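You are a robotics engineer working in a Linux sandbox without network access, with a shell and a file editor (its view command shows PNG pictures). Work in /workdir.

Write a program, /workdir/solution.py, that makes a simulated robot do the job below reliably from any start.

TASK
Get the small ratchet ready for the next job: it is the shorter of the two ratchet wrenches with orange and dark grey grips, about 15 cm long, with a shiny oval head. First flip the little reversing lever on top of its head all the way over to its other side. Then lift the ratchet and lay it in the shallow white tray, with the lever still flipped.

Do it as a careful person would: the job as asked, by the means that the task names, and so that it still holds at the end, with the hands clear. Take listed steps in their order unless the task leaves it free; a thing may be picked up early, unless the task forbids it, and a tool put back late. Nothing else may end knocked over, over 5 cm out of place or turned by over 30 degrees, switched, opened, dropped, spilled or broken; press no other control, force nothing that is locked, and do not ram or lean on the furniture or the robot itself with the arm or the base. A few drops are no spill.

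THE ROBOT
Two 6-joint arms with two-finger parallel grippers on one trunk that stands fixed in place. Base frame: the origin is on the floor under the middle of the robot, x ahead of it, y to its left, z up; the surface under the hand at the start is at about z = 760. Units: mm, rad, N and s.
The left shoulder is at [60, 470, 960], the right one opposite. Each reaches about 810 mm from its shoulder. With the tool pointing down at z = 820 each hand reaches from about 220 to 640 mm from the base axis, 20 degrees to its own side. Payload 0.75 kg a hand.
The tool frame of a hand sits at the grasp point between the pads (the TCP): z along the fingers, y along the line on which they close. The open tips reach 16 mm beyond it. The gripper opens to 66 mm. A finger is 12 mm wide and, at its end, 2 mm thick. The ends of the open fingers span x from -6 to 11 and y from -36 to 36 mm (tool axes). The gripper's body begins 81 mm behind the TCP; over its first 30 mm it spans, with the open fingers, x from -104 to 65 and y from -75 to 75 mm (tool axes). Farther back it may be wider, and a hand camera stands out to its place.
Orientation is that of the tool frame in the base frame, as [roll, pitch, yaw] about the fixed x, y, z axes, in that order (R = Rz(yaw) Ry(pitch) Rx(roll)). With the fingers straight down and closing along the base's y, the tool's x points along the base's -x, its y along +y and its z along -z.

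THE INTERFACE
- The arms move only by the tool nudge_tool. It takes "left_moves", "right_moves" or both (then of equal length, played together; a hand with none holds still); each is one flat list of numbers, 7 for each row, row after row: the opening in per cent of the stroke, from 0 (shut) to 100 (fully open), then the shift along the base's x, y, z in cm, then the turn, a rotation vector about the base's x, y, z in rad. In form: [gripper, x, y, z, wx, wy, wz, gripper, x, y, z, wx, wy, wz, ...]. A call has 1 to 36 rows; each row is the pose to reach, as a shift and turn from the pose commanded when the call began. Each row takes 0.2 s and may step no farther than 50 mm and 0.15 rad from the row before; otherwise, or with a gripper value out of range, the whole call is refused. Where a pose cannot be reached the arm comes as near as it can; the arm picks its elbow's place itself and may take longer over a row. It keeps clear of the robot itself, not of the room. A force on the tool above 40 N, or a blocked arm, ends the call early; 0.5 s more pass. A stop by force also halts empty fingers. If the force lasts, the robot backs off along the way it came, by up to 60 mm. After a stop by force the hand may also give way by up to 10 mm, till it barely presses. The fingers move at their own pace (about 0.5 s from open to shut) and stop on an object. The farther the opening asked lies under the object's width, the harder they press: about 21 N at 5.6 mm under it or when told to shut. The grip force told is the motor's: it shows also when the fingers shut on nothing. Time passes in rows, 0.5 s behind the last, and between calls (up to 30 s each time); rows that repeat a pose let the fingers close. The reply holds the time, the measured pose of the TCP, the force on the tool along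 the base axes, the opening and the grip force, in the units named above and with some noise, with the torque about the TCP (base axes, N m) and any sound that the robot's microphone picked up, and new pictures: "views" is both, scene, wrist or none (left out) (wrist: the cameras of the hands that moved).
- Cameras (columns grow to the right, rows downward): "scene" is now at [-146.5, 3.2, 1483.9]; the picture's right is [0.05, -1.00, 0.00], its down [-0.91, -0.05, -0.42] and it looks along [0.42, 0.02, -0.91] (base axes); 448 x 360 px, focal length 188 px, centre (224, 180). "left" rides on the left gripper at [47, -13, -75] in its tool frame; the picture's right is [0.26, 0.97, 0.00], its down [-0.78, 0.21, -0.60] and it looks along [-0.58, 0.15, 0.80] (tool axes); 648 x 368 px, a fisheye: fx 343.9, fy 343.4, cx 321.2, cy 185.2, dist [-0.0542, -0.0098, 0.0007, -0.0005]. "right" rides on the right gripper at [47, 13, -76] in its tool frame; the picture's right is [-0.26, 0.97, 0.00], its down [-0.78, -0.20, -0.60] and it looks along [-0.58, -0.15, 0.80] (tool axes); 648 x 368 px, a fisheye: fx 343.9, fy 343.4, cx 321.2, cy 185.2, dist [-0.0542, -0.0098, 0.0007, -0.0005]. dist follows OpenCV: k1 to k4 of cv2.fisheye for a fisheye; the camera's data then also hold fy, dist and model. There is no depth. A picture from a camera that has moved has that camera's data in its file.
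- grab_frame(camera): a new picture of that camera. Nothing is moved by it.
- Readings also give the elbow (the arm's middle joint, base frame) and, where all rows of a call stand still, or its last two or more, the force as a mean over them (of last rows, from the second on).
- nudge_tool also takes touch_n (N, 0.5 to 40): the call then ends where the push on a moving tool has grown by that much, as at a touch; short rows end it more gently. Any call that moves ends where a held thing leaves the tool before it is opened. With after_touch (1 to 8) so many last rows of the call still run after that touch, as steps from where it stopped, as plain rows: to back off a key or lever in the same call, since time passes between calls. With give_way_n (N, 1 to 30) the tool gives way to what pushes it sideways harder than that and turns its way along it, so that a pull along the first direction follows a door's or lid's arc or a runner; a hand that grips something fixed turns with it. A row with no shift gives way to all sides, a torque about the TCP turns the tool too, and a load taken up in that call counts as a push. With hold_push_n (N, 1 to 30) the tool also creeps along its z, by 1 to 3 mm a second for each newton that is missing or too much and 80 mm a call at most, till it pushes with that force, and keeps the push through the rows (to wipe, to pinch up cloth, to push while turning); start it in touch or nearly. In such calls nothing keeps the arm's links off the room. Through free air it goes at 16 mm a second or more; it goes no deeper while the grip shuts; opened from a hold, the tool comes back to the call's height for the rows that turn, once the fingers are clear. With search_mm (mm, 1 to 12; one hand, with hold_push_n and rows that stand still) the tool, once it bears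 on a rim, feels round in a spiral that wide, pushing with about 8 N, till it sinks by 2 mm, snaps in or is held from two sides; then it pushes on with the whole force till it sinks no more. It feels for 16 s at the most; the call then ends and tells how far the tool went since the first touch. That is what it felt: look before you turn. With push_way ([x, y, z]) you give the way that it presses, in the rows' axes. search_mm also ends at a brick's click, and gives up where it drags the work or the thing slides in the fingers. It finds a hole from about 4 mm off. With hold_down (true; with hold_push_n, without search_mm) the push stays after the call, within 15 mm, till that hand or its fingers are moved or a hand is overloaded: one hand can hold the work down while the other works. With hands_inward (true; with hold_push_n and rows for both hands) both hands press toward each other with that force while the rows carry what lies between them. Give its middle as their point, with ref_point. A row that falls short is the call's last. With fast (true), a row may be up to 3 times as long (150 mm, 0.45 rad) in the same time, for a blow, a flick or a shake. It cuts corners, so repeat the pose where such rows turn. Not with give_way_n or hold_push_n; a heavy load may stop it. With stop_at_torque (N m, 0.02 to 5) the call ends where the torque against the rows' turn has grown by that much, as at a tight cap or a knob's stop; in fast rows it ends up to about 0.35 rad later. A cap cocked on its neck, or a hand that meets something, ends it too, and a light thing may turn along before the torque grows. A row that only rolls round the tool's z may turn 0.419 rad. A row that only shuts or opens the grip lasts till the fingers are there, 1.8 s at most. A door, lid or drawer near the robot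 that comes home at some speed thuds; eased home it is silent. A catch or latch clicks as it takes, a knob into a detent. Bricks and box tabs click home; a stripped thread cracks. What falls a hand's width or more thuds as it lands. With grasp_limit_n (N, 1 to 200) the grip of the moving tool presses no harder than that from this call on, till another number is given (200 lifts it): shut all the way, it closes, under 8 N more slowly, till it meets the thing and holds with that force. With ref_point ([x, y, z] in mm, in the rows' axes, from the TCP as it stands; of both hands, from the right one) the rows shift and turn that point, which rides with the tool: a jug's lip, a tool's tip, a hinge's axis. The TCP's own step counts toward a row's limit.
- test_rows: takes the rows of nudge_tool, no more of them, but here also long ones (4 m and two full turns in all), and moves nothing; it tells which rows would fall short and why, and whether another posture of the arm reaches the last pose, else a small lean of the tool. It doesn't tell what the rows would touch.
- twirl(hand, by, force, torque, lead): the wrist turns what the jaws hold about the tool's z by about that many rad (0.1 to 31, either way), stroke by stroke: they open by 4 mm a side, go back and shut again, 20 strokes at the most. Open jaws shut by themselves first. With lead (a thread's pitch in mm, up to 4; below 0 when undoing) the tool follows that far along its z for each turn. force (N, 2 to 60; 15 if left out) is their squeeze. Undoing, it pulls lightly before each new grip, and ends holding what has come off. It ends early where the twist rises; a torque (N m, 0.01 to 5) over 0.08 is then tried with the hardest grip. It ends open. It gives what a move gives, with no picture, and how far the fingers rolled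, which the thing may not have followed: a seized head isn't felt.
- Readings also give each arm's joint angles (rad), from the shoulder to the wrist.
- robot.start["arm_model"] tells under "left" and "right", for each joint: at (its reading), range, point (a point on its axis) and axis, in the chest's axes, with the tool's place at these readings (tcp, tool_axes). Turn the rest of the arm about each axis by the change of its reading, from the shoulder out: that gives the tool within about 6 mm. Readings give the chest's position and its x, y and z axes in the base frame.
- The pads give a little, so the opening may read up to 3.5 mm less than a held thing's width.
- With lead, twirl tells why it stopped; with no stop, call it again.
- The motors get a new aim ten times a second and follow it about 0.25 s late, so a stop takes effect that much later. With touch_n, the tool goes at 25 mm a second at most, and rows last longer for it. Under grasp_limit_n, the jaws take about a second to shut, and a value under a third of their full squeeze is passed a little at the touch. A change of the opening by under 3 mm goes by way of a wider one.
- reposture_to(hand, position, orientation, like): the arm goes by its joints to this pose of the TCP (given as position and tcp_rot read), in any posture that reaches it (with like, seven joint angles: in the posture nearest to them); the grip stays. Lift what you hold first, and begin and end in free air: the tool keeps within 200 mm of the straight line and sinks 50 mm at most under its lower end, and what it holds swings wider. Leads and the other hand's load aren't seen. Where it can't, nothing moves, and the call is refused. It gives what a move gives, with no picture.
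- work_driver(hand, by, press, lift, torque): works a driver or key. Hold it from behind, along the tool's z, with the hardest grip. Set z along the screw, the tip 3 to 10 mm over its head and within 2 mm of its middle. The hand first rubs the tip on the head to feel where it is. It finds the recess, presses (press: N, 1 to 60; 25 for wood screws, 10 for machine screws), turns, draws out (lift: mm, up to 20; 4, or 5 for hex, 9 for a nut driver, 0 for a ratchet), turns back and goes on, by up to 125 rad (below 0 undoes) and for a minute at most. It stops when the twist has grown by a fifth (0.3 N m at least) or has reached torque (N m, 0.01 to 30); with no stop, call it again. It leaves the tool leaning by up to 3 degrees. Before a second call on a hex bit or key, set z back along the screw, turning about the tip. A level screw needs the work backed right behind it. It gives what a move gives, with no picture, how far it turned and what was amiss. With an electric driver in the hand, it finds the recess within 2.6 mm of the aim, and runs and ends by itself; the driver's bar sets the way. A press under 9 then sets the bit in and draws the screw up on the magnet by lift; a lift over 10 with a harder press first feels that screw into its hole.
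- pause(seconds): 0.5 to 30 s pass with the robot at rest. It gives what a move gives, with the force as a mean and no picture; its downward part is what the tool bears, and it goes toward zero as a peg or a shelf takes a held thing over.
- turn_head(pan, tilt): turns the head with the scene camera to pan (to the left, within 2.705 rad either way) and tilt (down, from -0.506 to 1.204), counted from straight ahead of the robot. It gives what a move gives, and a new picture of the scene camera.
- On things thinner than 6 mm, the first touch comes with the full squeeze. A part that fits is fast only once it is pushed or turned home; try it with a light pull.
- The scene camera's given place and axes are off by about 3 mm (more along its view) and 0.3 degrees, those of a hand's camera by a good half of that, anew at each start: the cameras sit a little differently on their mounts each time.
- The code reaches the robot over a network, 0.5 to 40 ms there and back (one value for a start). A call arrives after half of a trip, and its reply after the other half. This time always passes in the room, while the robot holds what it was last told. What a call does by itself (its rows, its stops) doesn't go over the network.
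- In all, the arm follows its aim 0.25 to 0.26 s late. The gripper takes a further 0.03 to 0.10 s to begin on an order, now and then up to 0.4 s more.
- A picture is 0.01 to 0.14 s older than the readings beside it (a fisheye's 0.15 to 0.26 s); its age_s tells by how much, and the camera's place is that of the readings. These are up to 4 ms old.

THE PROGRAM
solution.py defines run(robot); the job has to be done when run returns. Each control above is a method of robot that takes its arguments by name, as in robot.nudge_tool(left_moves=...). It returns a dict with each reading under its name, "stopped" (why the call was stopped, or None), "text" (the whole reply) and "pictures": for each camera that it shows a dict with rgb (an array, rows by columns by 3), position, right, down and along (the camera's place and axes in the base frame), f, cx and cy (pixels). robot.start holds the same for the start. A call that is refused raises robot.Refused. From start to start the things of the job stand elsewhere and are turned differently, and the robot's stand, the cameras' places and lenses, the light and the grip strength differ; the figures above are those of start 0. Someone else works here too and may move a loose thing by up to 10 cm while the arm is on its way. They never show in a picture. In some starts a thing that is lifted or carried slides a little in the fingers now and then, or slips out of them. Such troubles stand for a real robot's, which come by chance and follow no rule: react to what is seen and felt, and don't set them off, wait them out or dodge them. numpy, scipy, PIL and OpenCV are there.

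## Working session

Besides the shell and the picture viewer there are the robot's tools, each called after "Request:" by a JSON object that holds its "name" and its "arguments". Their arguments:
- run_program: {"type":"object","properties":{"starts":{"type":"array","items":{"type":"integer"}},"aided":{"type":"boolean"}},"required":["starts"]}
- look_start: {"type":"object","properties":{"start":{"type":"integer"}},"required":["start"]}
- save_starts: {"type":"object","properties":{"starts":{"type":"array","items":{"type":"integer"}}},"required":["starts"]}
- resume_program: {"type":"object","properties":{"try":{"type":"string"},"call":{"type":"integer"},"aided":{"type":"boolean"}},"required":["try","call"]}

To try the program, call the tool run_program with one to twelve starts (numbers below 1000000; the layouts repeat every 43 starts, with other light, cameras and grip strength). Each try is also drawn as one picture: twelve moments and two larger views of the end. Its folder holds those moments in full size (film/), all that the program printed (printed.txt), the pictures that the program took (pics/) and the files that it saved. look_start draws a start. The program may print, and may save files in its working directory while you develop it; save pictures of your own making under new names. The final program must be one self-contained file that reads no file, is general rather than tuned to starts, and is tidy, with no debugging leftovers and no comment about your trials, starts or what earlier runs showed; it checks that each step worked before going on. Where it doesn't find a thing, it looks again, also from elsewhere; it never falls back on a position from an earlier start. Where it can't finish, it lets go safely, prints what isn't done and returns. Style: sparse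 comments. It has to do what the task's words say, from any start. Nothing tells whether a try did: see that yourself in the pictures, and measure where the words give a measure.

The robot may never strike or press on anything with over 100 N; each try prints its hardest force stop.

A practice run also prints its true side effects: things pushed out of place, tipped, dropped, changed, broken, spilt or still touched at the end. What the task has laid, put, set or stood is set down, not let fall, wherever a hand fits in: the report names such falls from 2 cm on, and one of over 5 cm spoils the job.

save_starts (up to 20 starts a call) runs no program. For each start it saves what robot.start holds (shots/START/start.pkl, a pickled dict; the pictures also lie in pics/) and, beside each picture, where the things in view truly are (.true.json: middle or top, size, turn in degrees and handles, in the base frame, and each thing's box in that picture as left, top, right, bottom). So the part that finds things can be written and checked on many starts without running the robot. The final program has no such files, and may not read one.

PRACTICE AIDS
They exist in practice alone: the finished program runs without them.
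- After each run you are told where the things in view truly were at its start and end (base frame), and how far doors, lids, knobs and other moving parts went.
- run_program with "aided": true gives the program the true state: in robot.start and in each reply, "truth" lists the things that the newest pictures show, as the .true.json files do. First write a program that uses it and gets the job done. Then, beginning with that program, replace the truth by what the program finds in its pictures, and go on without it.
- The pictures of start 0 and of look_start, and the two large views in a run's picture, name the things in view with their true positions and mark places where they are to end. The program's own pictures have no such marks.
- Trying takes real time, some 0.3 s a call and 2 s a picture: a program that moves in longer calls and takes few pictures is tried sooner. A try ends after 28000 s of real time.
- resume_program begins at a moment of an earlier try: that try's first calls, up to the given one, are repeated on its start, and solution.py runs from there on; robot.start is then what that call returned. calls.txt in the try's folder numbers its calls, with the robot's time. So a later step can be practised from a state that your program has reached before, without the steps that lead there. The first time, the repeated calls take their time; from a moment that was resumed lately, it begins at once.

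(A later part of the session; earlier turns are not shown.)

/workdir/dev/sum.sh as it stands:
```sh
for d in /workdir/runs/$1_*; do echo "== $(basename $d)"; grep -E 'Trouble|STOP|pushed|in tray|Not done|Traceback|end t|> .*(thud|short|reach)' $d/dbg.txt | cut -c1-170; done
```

Request:
{"name": "run_program", "arguments": {"starts": [89,91,92,87,90,95,96,97]}}

```text
start 89: the program ran to its end; ended at 135 s after 99 calls; force stops 0; side effects: none; picture: runs/030_start89/film.png
truly, at the start (base frame, mm): small ratchet middle [286.0, 164.0, 771.0], turned -155.0 degrees; spares tray top [444.0, -61.0, 763.0], turned 176.0 degrees; spares tray middle [444.0, -61.0, 771.0], turned 176.0 degrees; spinner handle middle [585.0, 406.0, 772.0], turned 100.0 degrees; star bit socket middle [345.0, 179.0, 791.0], turned -155.0 degrees; small ratchet drive middle [342.0, 185.0, 779.0], turned to 0.0 degrees (shut 0.0, open 360.0); long spline bit middle [568.0, 229.0, 774.0], turned -102.0 degrees; long spline bit middle [583.0, 225.0, 774.0], turned -102.0 degrees; worn sealing ring middle [592.0, 472.0, 769.0], turned -90.0 degrees; long hex bit middle [598.0, 223.0, 774.0], turned -102.0 degrees; reducer cover middle [596.0, 471.0, 766.0], turned -90.0 degrees; big ratchet middle [663.0, 306.0, 778.0], turned 177.0 degrees; long hex bit middle [614.0, 219.0, 774.0], turned -102.0 degrees; bit case catch middle [606.0, 45.0, 785.0], turned to -0.0 degrees (shut 0.0, open 25.0); small socket middle [667.0, 419.0, 766.0], turned 100.0 degrees; long star bit middle [651.0, 211.0, 774.0], turned -102.0 degrees
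truly, at the end (base frame, mm): small ratchet reverse lever middle [493.0, -59.0, 769.0], turned to 25.0 degrees (shut -25.0, open 25.0); small ratchet middle [449.0, -62.0, 775.0], turned 178.0 degrees; spares tray top [442.0, -66.0, 763.0], turned 176.0 degrees; loose bolt middle [531.0, -312.0, 768.0], turned -21.0 degrees; loose bolt middle [533.0, -379.0, 768.0], turned -33.0 degrees; loose bolt middle [537.0, -287.0, 768.0], turned 68.0 degrees; loose bolt middle [556.0, -351.0, 768.0], turned 111.0 degrees; loose bolt middle [562.0, -323.0, 768.0], turned 13.0 degrees; bolt tray middle [560.0, -330.0, 770.0], turned -88.0 degrees; spinner handle middle [585.0, 406.0, 772.0], turned 100.0 degrees; loose bolt middle [584.0, -341.0, 768.0], turned -37.0 degrees; loose bolt middle [584.0, -381.0, 768.0], turned 115.0 degrees; loose bolt middle [586.0, -288.0, 768.0], turned -86.0 degrees; long spline bit middle [568.0, 229.0, 774.0], turned -102.0 degrees; long spline bit middle [583.0, 225.0, 774.0], turned -102.0 degrees; star bit socket middle [508.0, -78.0, 794.0], turned 178.0 degrees
truly, parts that move: small ratchet drive turns from 0 (shut) to 360 (open) degrees: 0 at the start, 0 to 0 on the way, -0 at the end; bit case catch turns from 0 (shut) to 25 (open) degrees: -0 at the start, -0 to -0 on the way, -0 at the end; bit case lid turns from 0 (shut) to 180 (open) degrees: 180 at the start, 180 to 180 on the way, 180 at the end; small ratchet reverse lever turns from -25 (shut) to 25 (open) degrees: -25 at the start, -25 to 25 on the way, 25 at the end; small ratchet release button slides from 0 (shut) to 3 (open) mm: -0 at the start, -0 to -0 on the way, -0 at the end; pressure screw turns from 0 (shut) to 720 (open) degrees: 0 at the start, 0 to 0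 on the way, 0 at the end
[0] fault C
[81] fire C
[99] end t 135.2 calls 99 pictures 26

start 91: the program ran to its end; ended at 173 s after 116 calls; force stops 0; side effects: none; picture: runs/030_start91/film.png
truly, at the start (base frame, mm): small ratchet middle [440.0, 123.0, 771.0], turned 58.0 degrees; spares tray top [400.0, -150.0, 763.0], turned 49.0 degrees; spares tray middle [400.0, -150.0, 771.0], turned 49.0 degrees; star bit socket middle [399.0, 78.0, 791.0], turned 58.0 degrees; long spline bit middle [618.0, 179.0, 774.0], turned -102.0 degrees; long spline bit middle [633.0, 175.0, 774.0], turned -102.0 degrees; spinner handle middle [635.0, 356.0, 772.0], turned 100.0 degrees; long hex bit middle [648.0, 173.0, 774.0], turned -102.0 degrees; long hex bit middle [664.0, 169.0, 774.0], turned -102.0 degrees; loose bolt middle [587.0, -337.0, 768.0], turned 68.0 degrees; loose bolt middle [581.0, -362.0, 768.0], turned -21.0 degrees; big ratchet middle [713.0, 256.0, 778.0], turned 177.0 degrees; long star bit middle [701.0, 161.0, 774.0], turned -102.0 degrees; bit case catch middle [656.0, -5.0, 785.0], turned to -0.0 degrees (shut 0.0, open 25.0); bit case middle [706.0, 166.0, 770.0], turned -102.0 degrees; worn sealing ring middle [642.0, 422.0, 769.0], turned -90.0 degrees
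truly, at the end (base frame, mm): small ratchet reverse lever middle [426.0, -105.0, 769.0], turned to 25.0 degrees (shut -25.0, open 25.0); small ratchet middle [401.0, -141.0, 775.0], turned -131.0 degrees; spares tray top [401.0, -150.0, 763.0], turned 49.0 degrees; spares tray middle [401.0, -150.0, 771.0], turned 49.0 degrees; star bit socket middle [450.0, -106.0, 794.0], turned -131.0 degrees; loose bolt middle [581.0, -362.0, 768.0], turned -21.0 degrees; small ratchet release button middle [437.0, -94.0, 770.0], slid to -0.0 (shut 0.0, open 3.0); loose bolt middle [587.0, -337.0, 768.0], turned 68.0 degrees; spinner handle middle [635.0, 356.0, 772.0], turned 100.0 degrees; bolt tray middle [610.0, -380.0, 770.0], turned -88.0 degrees; loose bolt middle [636.0, -338.0, 768.0], turned -86.0 degrees; reducer cover middle [646.0, 421.0, 766.0], turned -90.0 degrees; long spline bit middle [618.0, 179.0, 774.0], turned -102.0 degrees; long spline bit middle [633.0, 175.0, 774.0], turned -102.0 degrees; long hex bit middle [648.0, 173.0, 774.0], turned -102.0 degrees; reducer body middle [647.0, 512.0, 783.0], turned -90.0 degrees
truly, parts that move: bit case catch turns from 0 (shut) to 25 (open) degrees: -0 at the start, -0 to -0 on the way, -0 at the end; small ratchet drive turns from 0 (shut) to 360 (open) degrees: 0 at the start, 0 to 0 on the way, -0 at the end; bit case lid turns from 0 (shut) to 180 (open) degrees: 180 at the start, 180 to 180 on the way, 180 at the end; small ratchet reverse lever turns from -25 (shut) to 25 (open) degrees: -24.9 at the start, -24.9 to 25 on the way, 25 at the end; small ratchet release button slides from 0 (shut) to 3 (open) mm: -0 at the start, -0 to -0 on the way, -0 at the end; test pump slides from 0 (shut) to 55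 (open) mm: -0 at the start, -0 to -0 on the way, -0 at the end
[0] fault A
[23] fire A
[27] Trouble: the ratchet has slipped out of the fingers
[116] end t 173.1 calls 116 pictures 31

start 92: the program ran to its end; ended at 530 s after 385 calls; force stops 3, the hardest at 40 N; side effects: none; picture: runs/030_start92/film.png
truly, at the start (base frame, mm): small ratchet middle [277.0, 83.0, 771.0], turned -170.0 degrees; spares tray top [438.0, -192.0, 763.0], turned 46.0 degrees; star bit socket middle [337.0, 83.0, 791.0], turned -170.0 degrees; small ratchet drive middle [336.0, 89.0, 779.0], turned to 0.0 degrees (shut 0.0, open 360.0); spinner handle middle [585.0, 256.0, 772.0], turned 100.0 degrees; long spline bit middle [568.0, 78.0, 774.0], turned -102.0 degrees; spares tray middle [438.0, -192.0, 771.0], turned 46.0 degrees; long spline bit middle [583.0, 75.0, 774.0], turned -102.0 degrees; worn sealing ring middle [592.0, 322.0, 769.0], turned -90.0 degrees; long hex bit middle [598.0, 73.0, 774.0], turned -102.0 degrees; reducer cover middle [596.0, 321.0, 766.0], turned -90.0 degrees; long hex bit middle [614.0, 69.0, 774.0], turned -102.0 degrees; big ratchet middle [663.0, 156.0, 778.0], turned 177.0 degrees; small socket middle [667.0, 269.0, 766.0], turned 100.0 degrees; long star bit middle [651.0, 61.0, 774.0], turned -102.0 degrees; reducer body middle [597.0, 412.0, 783.0], turned -90.0 degrees
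truly, at the end (base frame, mm): small ratchet reverse lever middle [520.0, -138.0, 779.0], turned to 25.0 degrees (shut -25.0, open 25.0); small ratchet middle [481.0, -160.0, 775.0], turned -140.0 degrees; spares tray top [460.0, -167.0, 763.0], turned 46.0 degrees; spares tray middle [460.0, -167.0, 771.0], turned 46.0 degrees; loose bolt middle [537.0, -437.0, 768.0], turned 68.0 degrees; loose bolt middle [530.0, -463.0, 768.0], turned -21.0 degrees; spinner handle middle [585.0, 256.0, 772.0], turned 100.0 degrees; loose bolt middle [562.0, -473.0, 768.0], turned 13.0 degrees; worn sealing ring middle [592.0, 322.0, 769.0], turned -90.0 degrees; loose bolt middle [586.0, -438.0, 768.0], turned -86.0 degrees; bolt tray middle [560.0, -480.0, 770.0], turned -88.0 degrees; reducer cover middle [596.0, 321.0, 766.0], turned -90.0 degrees; small ratchet release button middle [531.0, -127.0, 779.0], slid to -0.0 (shut 0.0, open 3.0); loose bolt middle [556.0, -501.0, 768.0], turned 111.0 degrees; loose bolt middle [533.0, -529.0, 768.0], turned -33.0 degrees; reducer body middle [597.0, 412.0, 783.0], turned -90.0 degrees
truly, parts that move: small ratchet drive turns from 0 (shut) to 360 (open) degrees: 0 at the start, 0 to 0 on the way, 0 at the end; bit case catch turns from 0 (shut) to 25 (open) degrees: -0 at the start, -0 to -0 on the way, -0 at the end; bit case lid turns from 0 (shut) to 180 (open) degrees: 180 at the start, 180 to 180 on the way, 180 at the end; test pump slides from 0 (shut) to 55 (open) mm: -0 at the start, -0 to -0 on the way, -0 at the end; small ratchet reverse lever turns from -25 (shut) to 25 (open) degrees: -25 at the start, -25 to 25 on the way, 25 at the end; small ratchet release button slides from 0 (shut) to 3 (open) mm: -0 at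 the start, -0 to -0 on the way, -0 at the end; vent valve turns from 0 (shut) to 90 (open) degrees: 0 at the start, 0 to 0 on the way, 0 at the end; big ratchet reverse lever turns from -25 (shut) to 25 (open) degrees: 25 at the start, 25 to 25 on the way, 25 at the end
[0] fault D
[64] fire D
[67] Trouble: the ratchet has slipped out of the fingers
[85] Trouble: the right hand does not come down where it should
[108] Trouble: the right hand does not come down where it should
[131] Trouble: the right hand does not come down where it should
[216] Trouble: the left hand was stopped
[254] Trouble: the left hand was stopped
[316] Trouble: the left hand was stopped
[385] end t 529.8 calls 385 pictures 94

start 87: the program ran to its end; ended at 143 s after 101 calls; force stops 0; side effects: none; picture: runs/030_start87/film.png
truly, at the start (base frame, mm): small ratchet middle [395.0, 74.0, 771.0], turned -179.0 degrees; spares tray top [441.0, -108.0, 763.0], turned 76.0 degrees; spares tray middle [441.0, -108.0, 771.0], turned 76.0 degrees; long spline bit middle [618.0, 179.0, 774.0], turned -102.0 degrees; long spline bit middle [633.0, 175.0, 774.0], turned -102.0 degrees; bit case catch middle [656.0, -5.0, 785.0], turned to -0.0 degrees (shut 0.0, open 25.0); long hex bit middle [648.0, 173.0, 774.0], turned -102.0 degrees; long hex bit middle [664.0, 169.0, 774.0], turned -102.0 degrees; spinner handle middle [635.0, 356.0, 772.0], turned 100.0 degrees; bit case lid middle [682.0, 52.0, 772.0], turned to 180.0 degrees (shut 0.0, open 180.0); long star bit middle [701.0, 161.0, 774.0], turned -102.0 degrees; loose bolt middle [636.0, -338.0, 768.0], turned -86.0 degrees; bit case middle [706.0, 166.0, 770.0], turned -102.0 degrees; big ratchet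 middle [713.0, 256.0, 778.0], turned 177.0 degrees
truly, at the end (base frame, mm): small ratchet reverse lever middle [441.0, -61.0, 769.0], turned to 24.7 degrees (shut -25.0, open 25.0); small ratchet middle [434.0, -105.0, 775.0], turned -105.0 degrees; spares tray top [445.0, -107.0, 763.0], turned 76.0 degrees; loose bolt middle [581.0, -362.0, 768.0], turned -21.0 degrees; spares tray middle [445.0, -107.0, 771.0], turned 76.0 degrees; loose bolt middle [587.0, -337.0, 768.0], turned 68.0 degrees; loose bolt middle [583.0, -429.0, 768.0], turned -33.0 degrees; spinner handle middle [635.0, 356.0, 772.0], turned 100.0 degrees; bolt tray middle [610.0, -380.0, 770.0], turned -88.0 degrees; star bit socket middle [463.0, -51.0, 794.0], turned -105.0 degrees; small ratchet drive middle [455.0, -49.0, 783.0], turned to -0.0 degrees (shut 0.0, open 360.0); small ratchet release button middle [445.0, -46.0, 770.0], slid to -0.0 (shut 0.0, open 3.0); reducer cover middle [646.0, 421.0, 766.0], turned -90.0 degrees; reducer body middle [647.0, 512.0, 783.0], turned -90.0 degrees
truly, parts that move: bit case catch turns from 0 (shut) to 25 (open) degrees: -0 at the start, -0 to -0 on the way, -0 at the end; bit case lid turns from 0 (shut) to 180 (open) degrees: 180 at the start, 180 to 180 on the way, 180 at the end; small ratchet drive turns from 0 (shut) to 360 (open) degrees: 0 at the start, 0 to 0 on the way, -0 at the end; small ratchet reverse lever turns from -25 (shut) to 25 (open) degrees: -25 at the start, -25 to 25 on the way, 24.7 at the end; small ratchet release button slides from 0 (shut) to 3 (open) mm: -0 at the start, -0 to -0 on the way, -0 at the end; filter plug turns from 0 (shut) to 720 (open) degrees: 0 at the start, 0 to 0 on the way, 0 at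 the end; test pump slides from 0 (shut) to 55 (open) mm: -0 at the start, -0 to -0 on the way, -0 at the end
[0] fault B
[27] fire B
[30] Trouble: the ratchet has slipped out of the fingers
[101] end t 142.9 calls 101 pictures 27

start 90: the program ran to its end; ended at 214 s after 159 calls; force stops 1, the hardest at 40 N; side effects: none; picture: runs/030_start90/film.png
truly, at the start (base frame, mm): small ratchet middle [490.0, 63.0, 771.0], turned -27.0 degrees; spares tray top [428.0, -201.0, 763.0], turned 155.0 degrees; star bit socket middle [442.0, 99.0, 791.0], turned -27.0 degrees; spares tray middle [428.0, -201.0, 771.0], turned 155.0 degrees; spinner handle middle [635.0, 256.0, 772.0], turned 100.0 degrees; long spline bit middle [618.0, 79.0, 774.0], turned -102.0 degrees; long spline bit middle [633.0, 75.0, 774.0], turned -102.0 degrees; long hex bit middle [648.0, 73.0, 774.0], turned -102.0 degrees; long hex bit middle [664.0, 69.0, 774.0], turned -102.0 degrees; worn sealing ring middle [642.0, 322.0, 769.0], turned -90.0 degrees; reducer cover middle [646.0, 321.0, 766.0], turned -90.0 degrees; big ratchet middle [713.0, 156.0, 778.0], turned 177.0 degrees; long star bit middle [701.0, 61.0, 774.0], turned -102.0 degrees; bit case middle [706.0, 66.0, 770.0], turned -102.0 degrees; long star bit middle [718.0, 58.0, 774.0], turned -102.0 degrees; small socket middle [717.0, 269.0, 766.0], turned 100.0 degrees
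truly, at the end (base frame, mm): small ratchet reverse lever middle [459.0, -239.0, 777.0], turned to 25.0 degrees (shut -25.0, open 25.0); small ratchet middle [424.0, -212.0, 775.0], turned 154.0 degrees; spares tray top [428.0, -201.0, 763.0], turned 155.0 degrees; small ratchet release button middle [474.0, -245.0, 776.0], slid to -0.0 (shut 0.0, open 3.0); spares tray middle [428.0, -201.0, 771.0], turned 155.0 degrees; star bit socket middle [487.0, -218.0, 776.0], turned 154.0 degrees; loose bolt middle [587.0, -437.0, 768.0], turned 68.0 degrees; loose bolt middle [581.0, -462.0, 768.0], turned -21.0 degrees; spinner handle middle [635.0, 256.0, 772.0], turned 100.0 degrees; bolt tray middle [610.0, -480.0, 770.0], turned -88.0 degrees; reducer cover middle [646.0, 321.0, 766.0], turned -90.0 degrees; reducer body middle [647.0, 412.0, 783.0], turned -90.0 degrees
truly, parts that move: bit case catch turns from 0 (shut) to 25 (open) degrees: -0 at the start, -0 to -0 on the way, -0 at the end; bit case lid turns from 0 (shut) to 180 (open) degrees: 180 at the start, 180 to 180 on the way, 180 at the end; small ratchet reverse lever turns from -25 (shut) to 25 (open) degrees: -25 at the start, -25 to 25 on the way, 25 at the end; small ratchet drive turns from 0 (shut) to 360 (open) degrees: 0 at the start, 0 to 0 on the way, 0 at the end; small ratchet release button slides from 0 (shut) to 3 (open) mm: -0 at the start, -0 to -0 on the way, -0 at the end; vent valve turns from 0 (shut) to 90 (open) degrees: 0 at the start, 0 to 0 on the way, 0 at the end; test pump slides from 0 (shut) to 55 (open) mm: -0 at the start, -0 to -0 on the way, -0 at the end
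[0] fault B
[30] fire B
[33] Trouble: the ratchet has slipped out of the fingers
[90] Trouble: the left hand was stopped
[159] end t 213.7 calls 159 pictures 40

start 95: the program ran to its end; ended at 206 s after 149 calls; force stops 0; side effects: none; picture: runs/030_start95/film.png
truly, at the start (base frame, mm): small ratchet middle [307.0, 120.0, 771.0], turned -177.0 degrees; spares tray top [450.0, -175.0, 763.0], turned -73.0 degrees; star bit socket middle [367.0, 112.0, 791.0], turned -177.0 degrees; small ratchet drive middle [366.0, 118.0, 779.0], turned to 0.0 degrees (shut 0.0, open 360.0); long spline bit middle [618.0, 178.0, 774.0], turned -102.0 degrees; long spline bit middle [633.0, 175.0, 774.0], turned -102.0 degrees; long hex bit middle [648.0, 173.0, 774.0], turned -102.0 degrees; long hex bit middle [664.0, 169.0, 774.0], turned -102.0 degrees; spinner handle middle [635.0, 356.0, 772.0], turned 100.0 degrees; spares tray middle [450.0, -175.0, 771.0], turned -73.0 degrees; bit case catch middle [656.0, -5.0, 785.0], turned to -0.0 degrees (shut 0.0, open 25.0); long star bit middle [701.0, 161.0, 774.0], turned -102.0 degrees; bit case lid middle [682.0, 52.0, 772.0], turned to 180.0 degrees (shut 0.0, open 180.0); big ratchet middle [713.0, 256.0, 778.0], turned 177.0 degrees; bit case middle [707.0, 166.0, 770.0], turned -102.0 degrees; long star bit middle [718.0, 158.0, 774.0], turned -102.0 degrees
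truly, at the end (base frame, mm): small ratchet reverse lever middle [447.0, -124.0, 768.0], turned to 25.0 degrees (shut -25.0, open 25.0); small ratchet middle [459.0, -166.0, 775.0], turned -69.0 degrees; spares tray top [447.0, -176.0, 763.0], turned -73.0 degrees; spares tray middle [447.0, -176.0, 771.0], turned -73.0 degrees; star bit socket middle [428.0, -115.0, 795.0], turned -69.0 degrees; loose bolt middle [580.0, -363.0, 768.0], turned -21.0 degrees; small ratchet release button middle [441.0, -110.0, 768.0], slid to -0.0 (shut 0.0, open 3.0); loose bolt middle [587.0, -337.0, 768.0], turned 68.0 degrees; loose bolt middle [583.0, -429.0, 768.0], turned -33.0 degrees; spinner handle middle [635.0, 356.0, 772.0], turned 100.0 degrees; bolt tray middle [610.0, -380.0, 770.0], turned -88.0 degrees; reducer cover middle [646.0, 421.0, 766.0], turned -90.0 degrees; reducer body middle [647.0, 512.0, 783.0], turned -90.0 degrees
truly, parts that move: small ratchet drive turns from 0 (shut) to 360 (open) degrees: 0 at the start, 0 to 0 on the way, 0 at the end; bit case catch turns from 0 (shut) to 25 (open) degrees: -0 at the start, -0 to -0 on the way, -0 at the end; bit case lid turns from 0 (shut) to 180 (open) degrees: 180 at the start, 180 to 180 on the way, 180 at the end; small ratchet reverse lever turns from -25 (shut) to 25 (open) degrees: -25 at the start, -25 to 25 on the way, 25 at the end; small ratchet release button slides from 0 (shut) to 3 (open) mm: -0 at the start, -0 to -0 on the way, -0 at the end; test pump slides from 0 (shut) to 55 (open) mm: -0 at the start, -0 to -0 on the way, -0 at the end; pressure screw turns from 0 (shut) to 720 (open) degrees: 0 at the start, 0 to 0 on the way, 0 at the end; vent valve turns from 0 (shut) to 90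 (open) degrees: 0 at the start, 0 to 0 on the way, 0 at the end
[0] fault F
[81] fire F
[85] Trouble: the ratchet has slipped out of the fingers
[149] end t 206.5 calls 149 pictures 40

start 96: the program ran to its end; ended at 169 s after 113 calls; force stops 0; side effects: none; picture: runs/030_start96/film.png
truly, at the start (base frame, mm): small ratchet middle [474.0, 171.0, 771.0], turned 166.0 degrees; spares tray top [402.0, -179.0, 763.0], turned -102.0 degrees; spinner handle middle [635.0, 356.0, 772.0], turned 100.0 degrees; star bit socket middle [529.0, 146.0, 791.0], turned 166.0 degrees; small ratchet drive middle [531.0, 153.0, 779.0], turned to 0.0 degrees (shut 0.0, open 360.0); worn sealing ring middle [642.0, 422.0, 769.0], turned -90.0 degrees; reducer cover middle [646.0, 421.0, 766.0], turned -90.0 degrees; big ratchet middle [713.0, 256.0, 778.0], turned 177.0 degrees; small socket middle [717.0, 369.0, 766.0], turned 100.0 degrees; reducer body middle [647.0, 512.0, 783.0], turned -90.0 degrees; sheet of squared paper middle [702.0, 466.0, 760.0], its own corners [[599.0, 631.0, 760.0], [599.0, 301.0, 760.0], [805.0, 301.0, 760.0], [805.0, 631.0, 760.0]], 100% lying open; bit case middle [707.0, 166.0, 770.0], turned -102.0 degrees; spares tray middle [402.0, -179.0, 771.0], turned -102.0 degrees; valve housing middle [757.0, 465.0, 793.0], turned -90.0 degrees; big ratchet reverse lever middle [794.0, 265.0, 782.0], turned to 25.0 degrees (shut -25.0, open 25.0); bit holder middle [802.0, 303.0, 769.0], turned 158.0 degrees
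truly, at the end (base frame, mm): small ratchet reverse lever middle [403.0, -131.0, 769.0], turned to 25.0 degrees (shut -25.0, open 25.0); small ratchet middle [399.0, -174.0, 775.0], turned -102.0 degrees; spares tray top [407.0, -178.0, 763.0], turned -102.0 degrees; spares tray middle [407.0, -178.0, 771.0], turned -102.0 degrees; star bit socket middle [424.0, -119.0, 794.0], turned -102.0 degrees; small ratchet release button middle [406.0, -115.0, 770.0], slid to -0.0 (shut 0.0, open 3.0); loose bolt middle [580.0, -363.0, 768.0], turned -21.0 degrees; loose bolt middle [587.0, -337.0, 768.0], turned 68.0 degrees; bolt tray middle [610.0, -380.0, 770.0], turned -88.0 degrees; spinner handle middle [635.0, 356.0, 772.0], turned 100.0 degrees; reducer cover middle [646.0, 421.0, 766.0], turned -90.0 degrees; reducer body middle [647.0, 512.0, 783.0], turned -90.0 degrees
truly, parts that move: small ratchet drive turns from 0 (shut) to 360 (open) degrees: 0 at the start, 0 to 0 on the way, -0 at the end; big ratchet reverse lever turns from -25 (shut) to 25 (open) degrees: 25 at the start, 25 to 25 on the way, 25 at the end; bit case lid turns from 0 (shut) to 180 (open) degrees: 180 at the start, 180 to 180 on the way, 180 at the end; bit case catch turns from 0 (shut) to 25 (open) degrees: -0 at the start, -0 to -0 on the way, -0 at the end; small ratchet reverse lever turns from -25 (shut) to 25 (open) degrees: -25 at the start, -25 to 25 on the way, 25 at the end; small ratchet release button slides from 0 (shut) to 3 (open) mm: -0 at the start, -0 to -0 on the way, -0 at the end; test pump slides from 0 (shut) to 55 (open) mm: -0 at the start, -0 to -0 on the way, -0 at the end
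[0] fault E
[15] fire E
[17] Trouble: the ratchet is not where it was seen
[113] end t 168.6 calls 113 pictures 29

start 97: the program ran to its end; ended at 190 s after 141 calls; force stops 0; side effects: none; picture: runs/030_start97/film.png
truly, at the start (base frame, mm): small ratchet middle [450.0, 146.0, 771.0], turned 174.0 degrees; spares tray top [311.0, -17.0, 763.0], turned -109.0 degrees; spares tray middle [311.0, -17.0, 771.0], turned -109.0 degrees; long spline bit middle [568.0, 229.0, 774.0], turned -102.0 degrees; long spline bit middle [583.0, 225.0, 774.0], turned -102.0 degrees; long hex bit middle [598.0, 223.0, 774.0], turned -102.0 degrees; long hex bit middle [614.0, 219.0, 774.0], turned -102.0 degrees; spinner handle middle [585.0, 406.0, 772.0], turned 100.0 degrees; long star bit middle [651.0, 211.0, 774.0], turned -102.0 degrees; big ratchet middle [663.0, 306.0, 778.0], turned 177.0 degrees; bit case catch middle [606.0, 45.0, 785.0], turned to -0.0 degrees (shut 0.0, open 25.0); bit case lid middle [632.0, 102.0, 772.0], turned to 180.0 degrees (shut 0.0, open 180.0); bit case middle [656.0, 216.0, 770.0], turned -102.0 degrees; long star bit middle [668.0, 208.0, 774.0], turned -102.0 degrees; short hex bit middle [681.0, 181.0, 774.0], turned -102.0 degrees; short hex bit middle [694.0, 225.0, 774.0], turned -102.0 degrees
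truly, at the end (base frame, mm): small ratchet reverse lever middle [286.0, -66.0, 779.0], turned to 25.0 degrees (shut -25.0, open 25.0); small ratchet middle [306.0, -27.0, 775.0], turned 75.0 degrees; spares tray top [311.0, -17.0, 763.0], turned -109.0 degrees; loose bolt middle [531.0, -312.0, 768.0], turned -21.0 degrees; loose bolt middle [533.0, -379.0, 768.0], turned -33.0 degrees; loose bolt middle [537.0, -287.0, 768.0], turned 68.0 degrees; loose bolt middle [556.0, -351.0, 768.0], turned 111.0 degrees; loose bolt middle [562.0, -323.0, 768.0], turned 13.0 degrees; bolt tray middle [560.0, -330.0, 770.0], turned -88.0 degrees; star bit socket middle [311.0, -90.0, 773.0], turned 75.0 degrees; small ratchet drive middle [299.0, -86.0, 776.0], turned to 0.1 degrees (shut 0.0, open 360.0); spinner handle middle [585.0, 406.0, 772.0], turned 100.0 degrees; loose bolt middle [584.0, -341.0, 768.0], turned -37.0 degrees; loose bolt middle [584.0, -381.0, 768.0], turned 115.0 degrees; loose bolt middle [586.0, -288.0, 768.0], turned -86.0 degrees; long spline bit middle [568.0, 229.0, 774.0], turned -102.0 degrees
truly, parts that move: bit case catch turns from 0 (shut) to 25 (open) degrees: -0 at the start, -0 to -0 on the way, -0 at the end; bit case lid turns from 0 (shut) to 180 (open) degrees: 180 at the start, 180 to 180 on the way, 180 at the end; small ratchet drive turns from 0 (shut) to 360 (open) degrees: 0 at the start, 0 to 0.1 on the way, 0.1 at the end; small ratchet reverse lever turns from -25 (shut) to 25 (open) degrees: -24.9 at the start, -25 to 25 on the way, 25 at the end; small ratchet release button slides from 0 (shut) to 3 (open) mm: -0 at the start, -0 to -0 on the way, -0 at the end; test pump slides from 0 (shut) to 55 (open) mm: -0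 at the start, -0 to -0 on the way, -0 at the end; pressure screw turns from 0 (shut) to 720 (open) degrees: 0 at the start, 0 to 0 on the way, 0 at the end
[0] fault A
[24] fire A
[28] Trouble: the ratchet has slipped out of the fingers
[64] Trouble: the lever is not in sight
[141] end t 190.4 calls 141 pictures 36
```

```bash
cd /workdir/dev; sh sum.sh 030 | grep -v "out of reach"; sed -n '/^\[6[0-9]\] width/,/^\[90\] Trouble/p' ../runs/030_start90/dbg.txt | cut -c1-170 | tail -22; echo;  grep -E '^\[(19[0-9]|20[0-9]|21[0-6])\]' ../runs/030_start92/dbg.txt | cut -c1-170
```

```text
== 030_start87
[30] Trouble: the ratchet has slipped out of the fingers
[81] pushed ['click'] False out -0.2 over -1.5 angle 22
[100] in tray False [ 73.6  10.4  -1.9 -70.3  13.3  -6.4] roll -39
[101] end t 142.9 calls 101 pictures 27
== 030_start89
[78] pushed ['click'] False out -0.2 over -1.7 angle 25
[98] in tray False [-77.6  -9.6  -7.6  66.2  -0.7  -5.8] roll -34
[99] end t 135.2 calls 99 pictures 26
== 030_start90
[33] Trouble: the ratchet has slipped out of the fingers
[90]    STOP stopped in row 2 (left hand): the force on the tool passed its limit at 40 N (the readings are from after the stop) (hand on the other arm); the commanded po
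[90] Trouble: the left hand was stopped
[140] pushed ['click'] False out -4.8 over 4.2 angle 20
[158] in tray False [-76.4  12.1  -4.1  67.3   8.6 -13.4] roll 94
[159] end t 213.7 calls 159 pictures 40
== 030_start91
[27] Trouble: the ratchet has slipped out of the fingers
[96] pushed ['click'] False out -0.0 over -1.1 angle 12
[115] in tray False [ 81.9   6.7 -10.7 -62.    6.5 -13.2] roll -39
[116] end t 173.1 calls 116 pictures 31
== 030_start92
[56] pushed ['click'] False out 0.1 over -1.7 angle 20
[67] Trouble: the ratchet has slipped out of the fingers
[85] Trouble: the right hand does not come down where it should
[108] Trouble: the right hand does not come down where it should
[131] Trouble: the right hand does not come down where it should
[197] pushed [] True out 1.3 over 0.4 angle 20
[216]    STOP stopped in row 3 (left hand): the force on the tool passed its limit at 40 N (the readings are from after the stop) (hand on the other arm); the commanded p
[216] Trouble: the left hand was stopped
[254]    STOP stopped in row 3 (left hand): the force on the tool passed its limit at 40 N (the readings are from after the stop) (hand on the other arm); the commanded p
[254] Trouble: the left hand was stopped
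[316]    STOP stopped in row 2 (left hand): the force on the tool passed its limit at 40 N (the readings are from after the stop) (hand on the other arm); the commanded p
[316] Trouble: the left hand was stopped
[364] pushed [] True out -0.5 over 0.1 angle 20
[384] in tray False [ 93.4 -17.   -3.4 -49.9  -3.3  -6.8] roll 105
[385] end t 529.8 calls 385 pictures 94
== 030_start95
[78] pushed ['click'] False out -0.7 over -0.2 angle 25
[83]    > heard: thud
[85] Trouble: the ratchet has slipped out of the fingers
[130] pushed [] True out 0.3 over 0.2 angle 20
[148] in tray False [ 79.1 -11.3  -9.9 -64.6 -20.4 -11.9] roll 24
[149] end t 206.5 calls 149 pictures 40
== 030_start96
[17] Trouble: the ratchet is not where it was seen
[93] pushed ['click'] False out -0.5 over -0.6 angle 15
[112] in tray False [ 76.1  10.7  -4.4 -67.6   7.6 -12.9] roll -37
[113] end t 168.6 calls 113 pictures 29
== 030_start97
[28] Trouble: the ratchet has slipped out of the fingers
[64] Trouble: the lever is not in sight
[116] pushed ['click'] False out -0.8 over 0.3 angle 22
[138] in tray False [-80.5  -7.2 -13.6  63.1   3.8 -12.4] roll 97
[141] end t 190.4 calls 141 pictures 36

[190] plate 0.96 angle 15 corner [ 4.7 -9.2 -1.1] tilt [19.   0.8] w 35.9 lever None at [309.3  21.3 925.6]
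[193] plate 0.96 angle 18 corner [ 6.1 -1.1  0.2] tilt [17.6  7.6] w 7.7 lever None at [307.7  20.2 930.4]
[197] plate 0.98 angle 20 corner [ -6.4 -12.7  24.5] tilt [17.   5.2] w 35.3 lever None at [307.8  20.9 931.5]
[197] pushed [] True out 1.3 over 0.4 angle 20
[200] plate 0.98 angle 20 corner [  4.6 -10.3  12.5] tilt [18.4  0.4] w 35.3 lever None at [308.3  19.8 932. ]
[205] plate 0.97 angle 18 corner [ 6.4 -8.6  5.6] tilt [19.2  0.8] w 35.6 lever None at [308.3  20.1 932.8]
[210] plate 0.97 angle 5 corner [ 5.5 -7.9  6. ] tilt [20.3 -0.3] w 34.4 lever None at [310.4  15.8 930.2]
[215] plate 0.97 angle 8 corner [ 4.4 -8.2  6.6] tilt [21.3 -2. ] w 34.8 lever None at [312.2  10.6 927.8]
[216]    STOP stopped in row 3 (left hand): the force on the tool passed its limit at 40 N (the readings are from after the stop) (hand on the other arm); the commanded p
[216] Trouble: the left hand was stopped
```

```bash
cd /workdir/dev; ls -la; cat build.sh; wc -l head.py kinc.py cam.py vis.py arm.py job.py dev.py
```

```text
total 300
drwxr-xr-x 3 agent agent  4096 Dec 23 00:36 .
drwxr-xr-x 8 agent agent  4096 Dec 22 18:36 ..
-rw-r--r-- 1 agent agent 10986 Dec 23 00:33 arm.py
-rw-r--r-- 1 agent agent  3244 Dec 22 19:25 arm0.py
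-rw-r--r-- 1 agent agent  6470 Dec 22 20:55 arm_old.py
-rw-r--r-- 1 agent agent   205 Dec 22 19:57 build.sh
-rw-r--r-- 1 agent agent  2160 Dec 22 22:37 cam.py
-rw-r--r-- 1 agent agent   986 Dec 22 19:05 data.py
-rw-r--r-- 1 agent agent  3564 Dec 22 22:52 dev.py
-rw-r--r-- 1 agent agent  1548 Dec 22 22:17 head.py
-rw-r--r-- 1 agent agent 19246 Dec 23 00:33 job.py
-rw-r--r-- 1 agent agent 13563 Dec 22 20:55 job_old.py
-rw-r--r-- 1 agent agent  2725 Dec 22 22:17 kinc.py
-rw-r--r-- 1 agent agent  1805 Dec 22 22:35 lib.py
-rw-r--r-- 1 agent agent   800 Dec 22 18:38 mont.py
drwxr-xr-x 2 agent agent  4096 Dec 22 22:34 old
-rw-r--r-- 1 agent agent  2643 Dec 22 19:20 plate.py
-rw-r--r-- 1 agent agent   772 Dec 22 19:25 spy.py
-rw-r--r-- 1 agent agent   175 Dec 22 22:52 sum.sh
-rw-r--r-- 1 agent agent  1840 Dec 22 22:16 t10.py
-rw-r--r-- 1 agent agent   286 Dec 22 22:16 t11.py
-rw-r--r-- 1 agent agent   588 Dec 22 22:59 t12.py
-rw-r--r-- 1 agent agent  1527 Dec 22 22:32 t13.py
-rw-r--r-- 1 agent agent  1514 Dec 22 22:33 t14.py
-rw-r--r-- 1 agent agent  1772 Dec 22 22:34 t15.py
-rw-r--r-- 1 agent agent   987 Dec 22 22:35 t16.py
-rw-r--r-- 1 agent agent   585 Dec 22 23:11 t17.py
-rw-r--r-- 1 agent agent   750 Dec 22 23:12 t18.py
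-rw-r--r-- 1 agent agent  1906 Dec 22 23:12 t19.py
-rw-r--r-- 1 agent agent   788 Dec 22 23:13 t20.py
-rw-r--r-- 1 agent agent  1350 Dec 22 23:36 t21.py
-rw-r--r-- 1 agent agent   682 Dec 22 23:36 t22.py
-rw-r--r-- 1 agent agent   505 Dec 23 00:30 t23.py
-rw-r--r-- 1 agent agent   844 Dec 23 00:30 t24.py
-rw-r--r-- 1 agent agent   920 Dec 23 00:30 t25.py
-rw-r--r-- 1 agent agent  2733 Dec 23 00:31 t26.py
-rw-r--r-- 1 agent agent   481 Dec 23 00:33 t27.py
-rw-r--r-- 1 agent agent   899 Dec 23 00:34 t28.py
-rw-r--r-- 1 agent agent  1106 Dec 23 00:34 t29.py
-rw-r--r-- 1 agent agent  1105 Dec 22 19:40 t3.py
-rw-r--r-- 1 agent agent   827 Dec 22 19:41 t4.py
-rw-r--r-- 1 agent agent  1258 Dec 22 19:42 t5.py
-rw-r--r-- 1 agent agent   360 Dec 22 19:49 t6.py
-rw-r--r-- 1 agent agent  1494 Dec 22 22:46 t7.py
-rw-r--r-- 1 agent agent  1376 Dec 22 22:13 t8.py
-rw-r--r-- 1 agent agent  1278 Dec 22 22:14 t9.py
-rw-r--r-- 1 agent agent   284 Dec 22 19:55 v1.py
-rw-r--r-- 1 agent agent   309 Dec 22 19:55 v2.py
-rw-r--r-- 1 agent agent  1353 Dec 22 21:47 v3.py
-rw-r--r-- 1 agent agent   893 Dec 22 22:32 v4.py
-rw-r--r-- 1 agent agent   303 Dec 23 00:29 v5.py
-rw-r--r-- 1 agent agent 19750 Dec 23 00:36 vis.py
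-rw-r--r-- 1 agent agent 17809 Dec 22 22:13 vis_old.py
-rw-r--r-- 1 agent agent   785 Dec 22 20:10 x1.py
-rw-r--r-- 1 agent agent   295 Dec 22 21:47 x2.py
-rw-r--r-- 1 agent agent   191 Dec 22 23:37 x3.py
-rw-r--r-- 1 agent agent  1403 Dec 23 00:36 x4.py
cd /workdir/dev; (cat head.py kinc.py cam.py vis.py arm.py job.py; echo; echo "RESUME = ${1:-None}"; cat dev.py $2) > ../solution.py; python3 -c "import ast;ast.parse(open('/workdir/solution.py').read())"
   70 head.py
   58 kinc.py
   49 cam.py
  406 vis.py
  246 arm.py
  387 job.py
   62 dev.py
 1278 total
```

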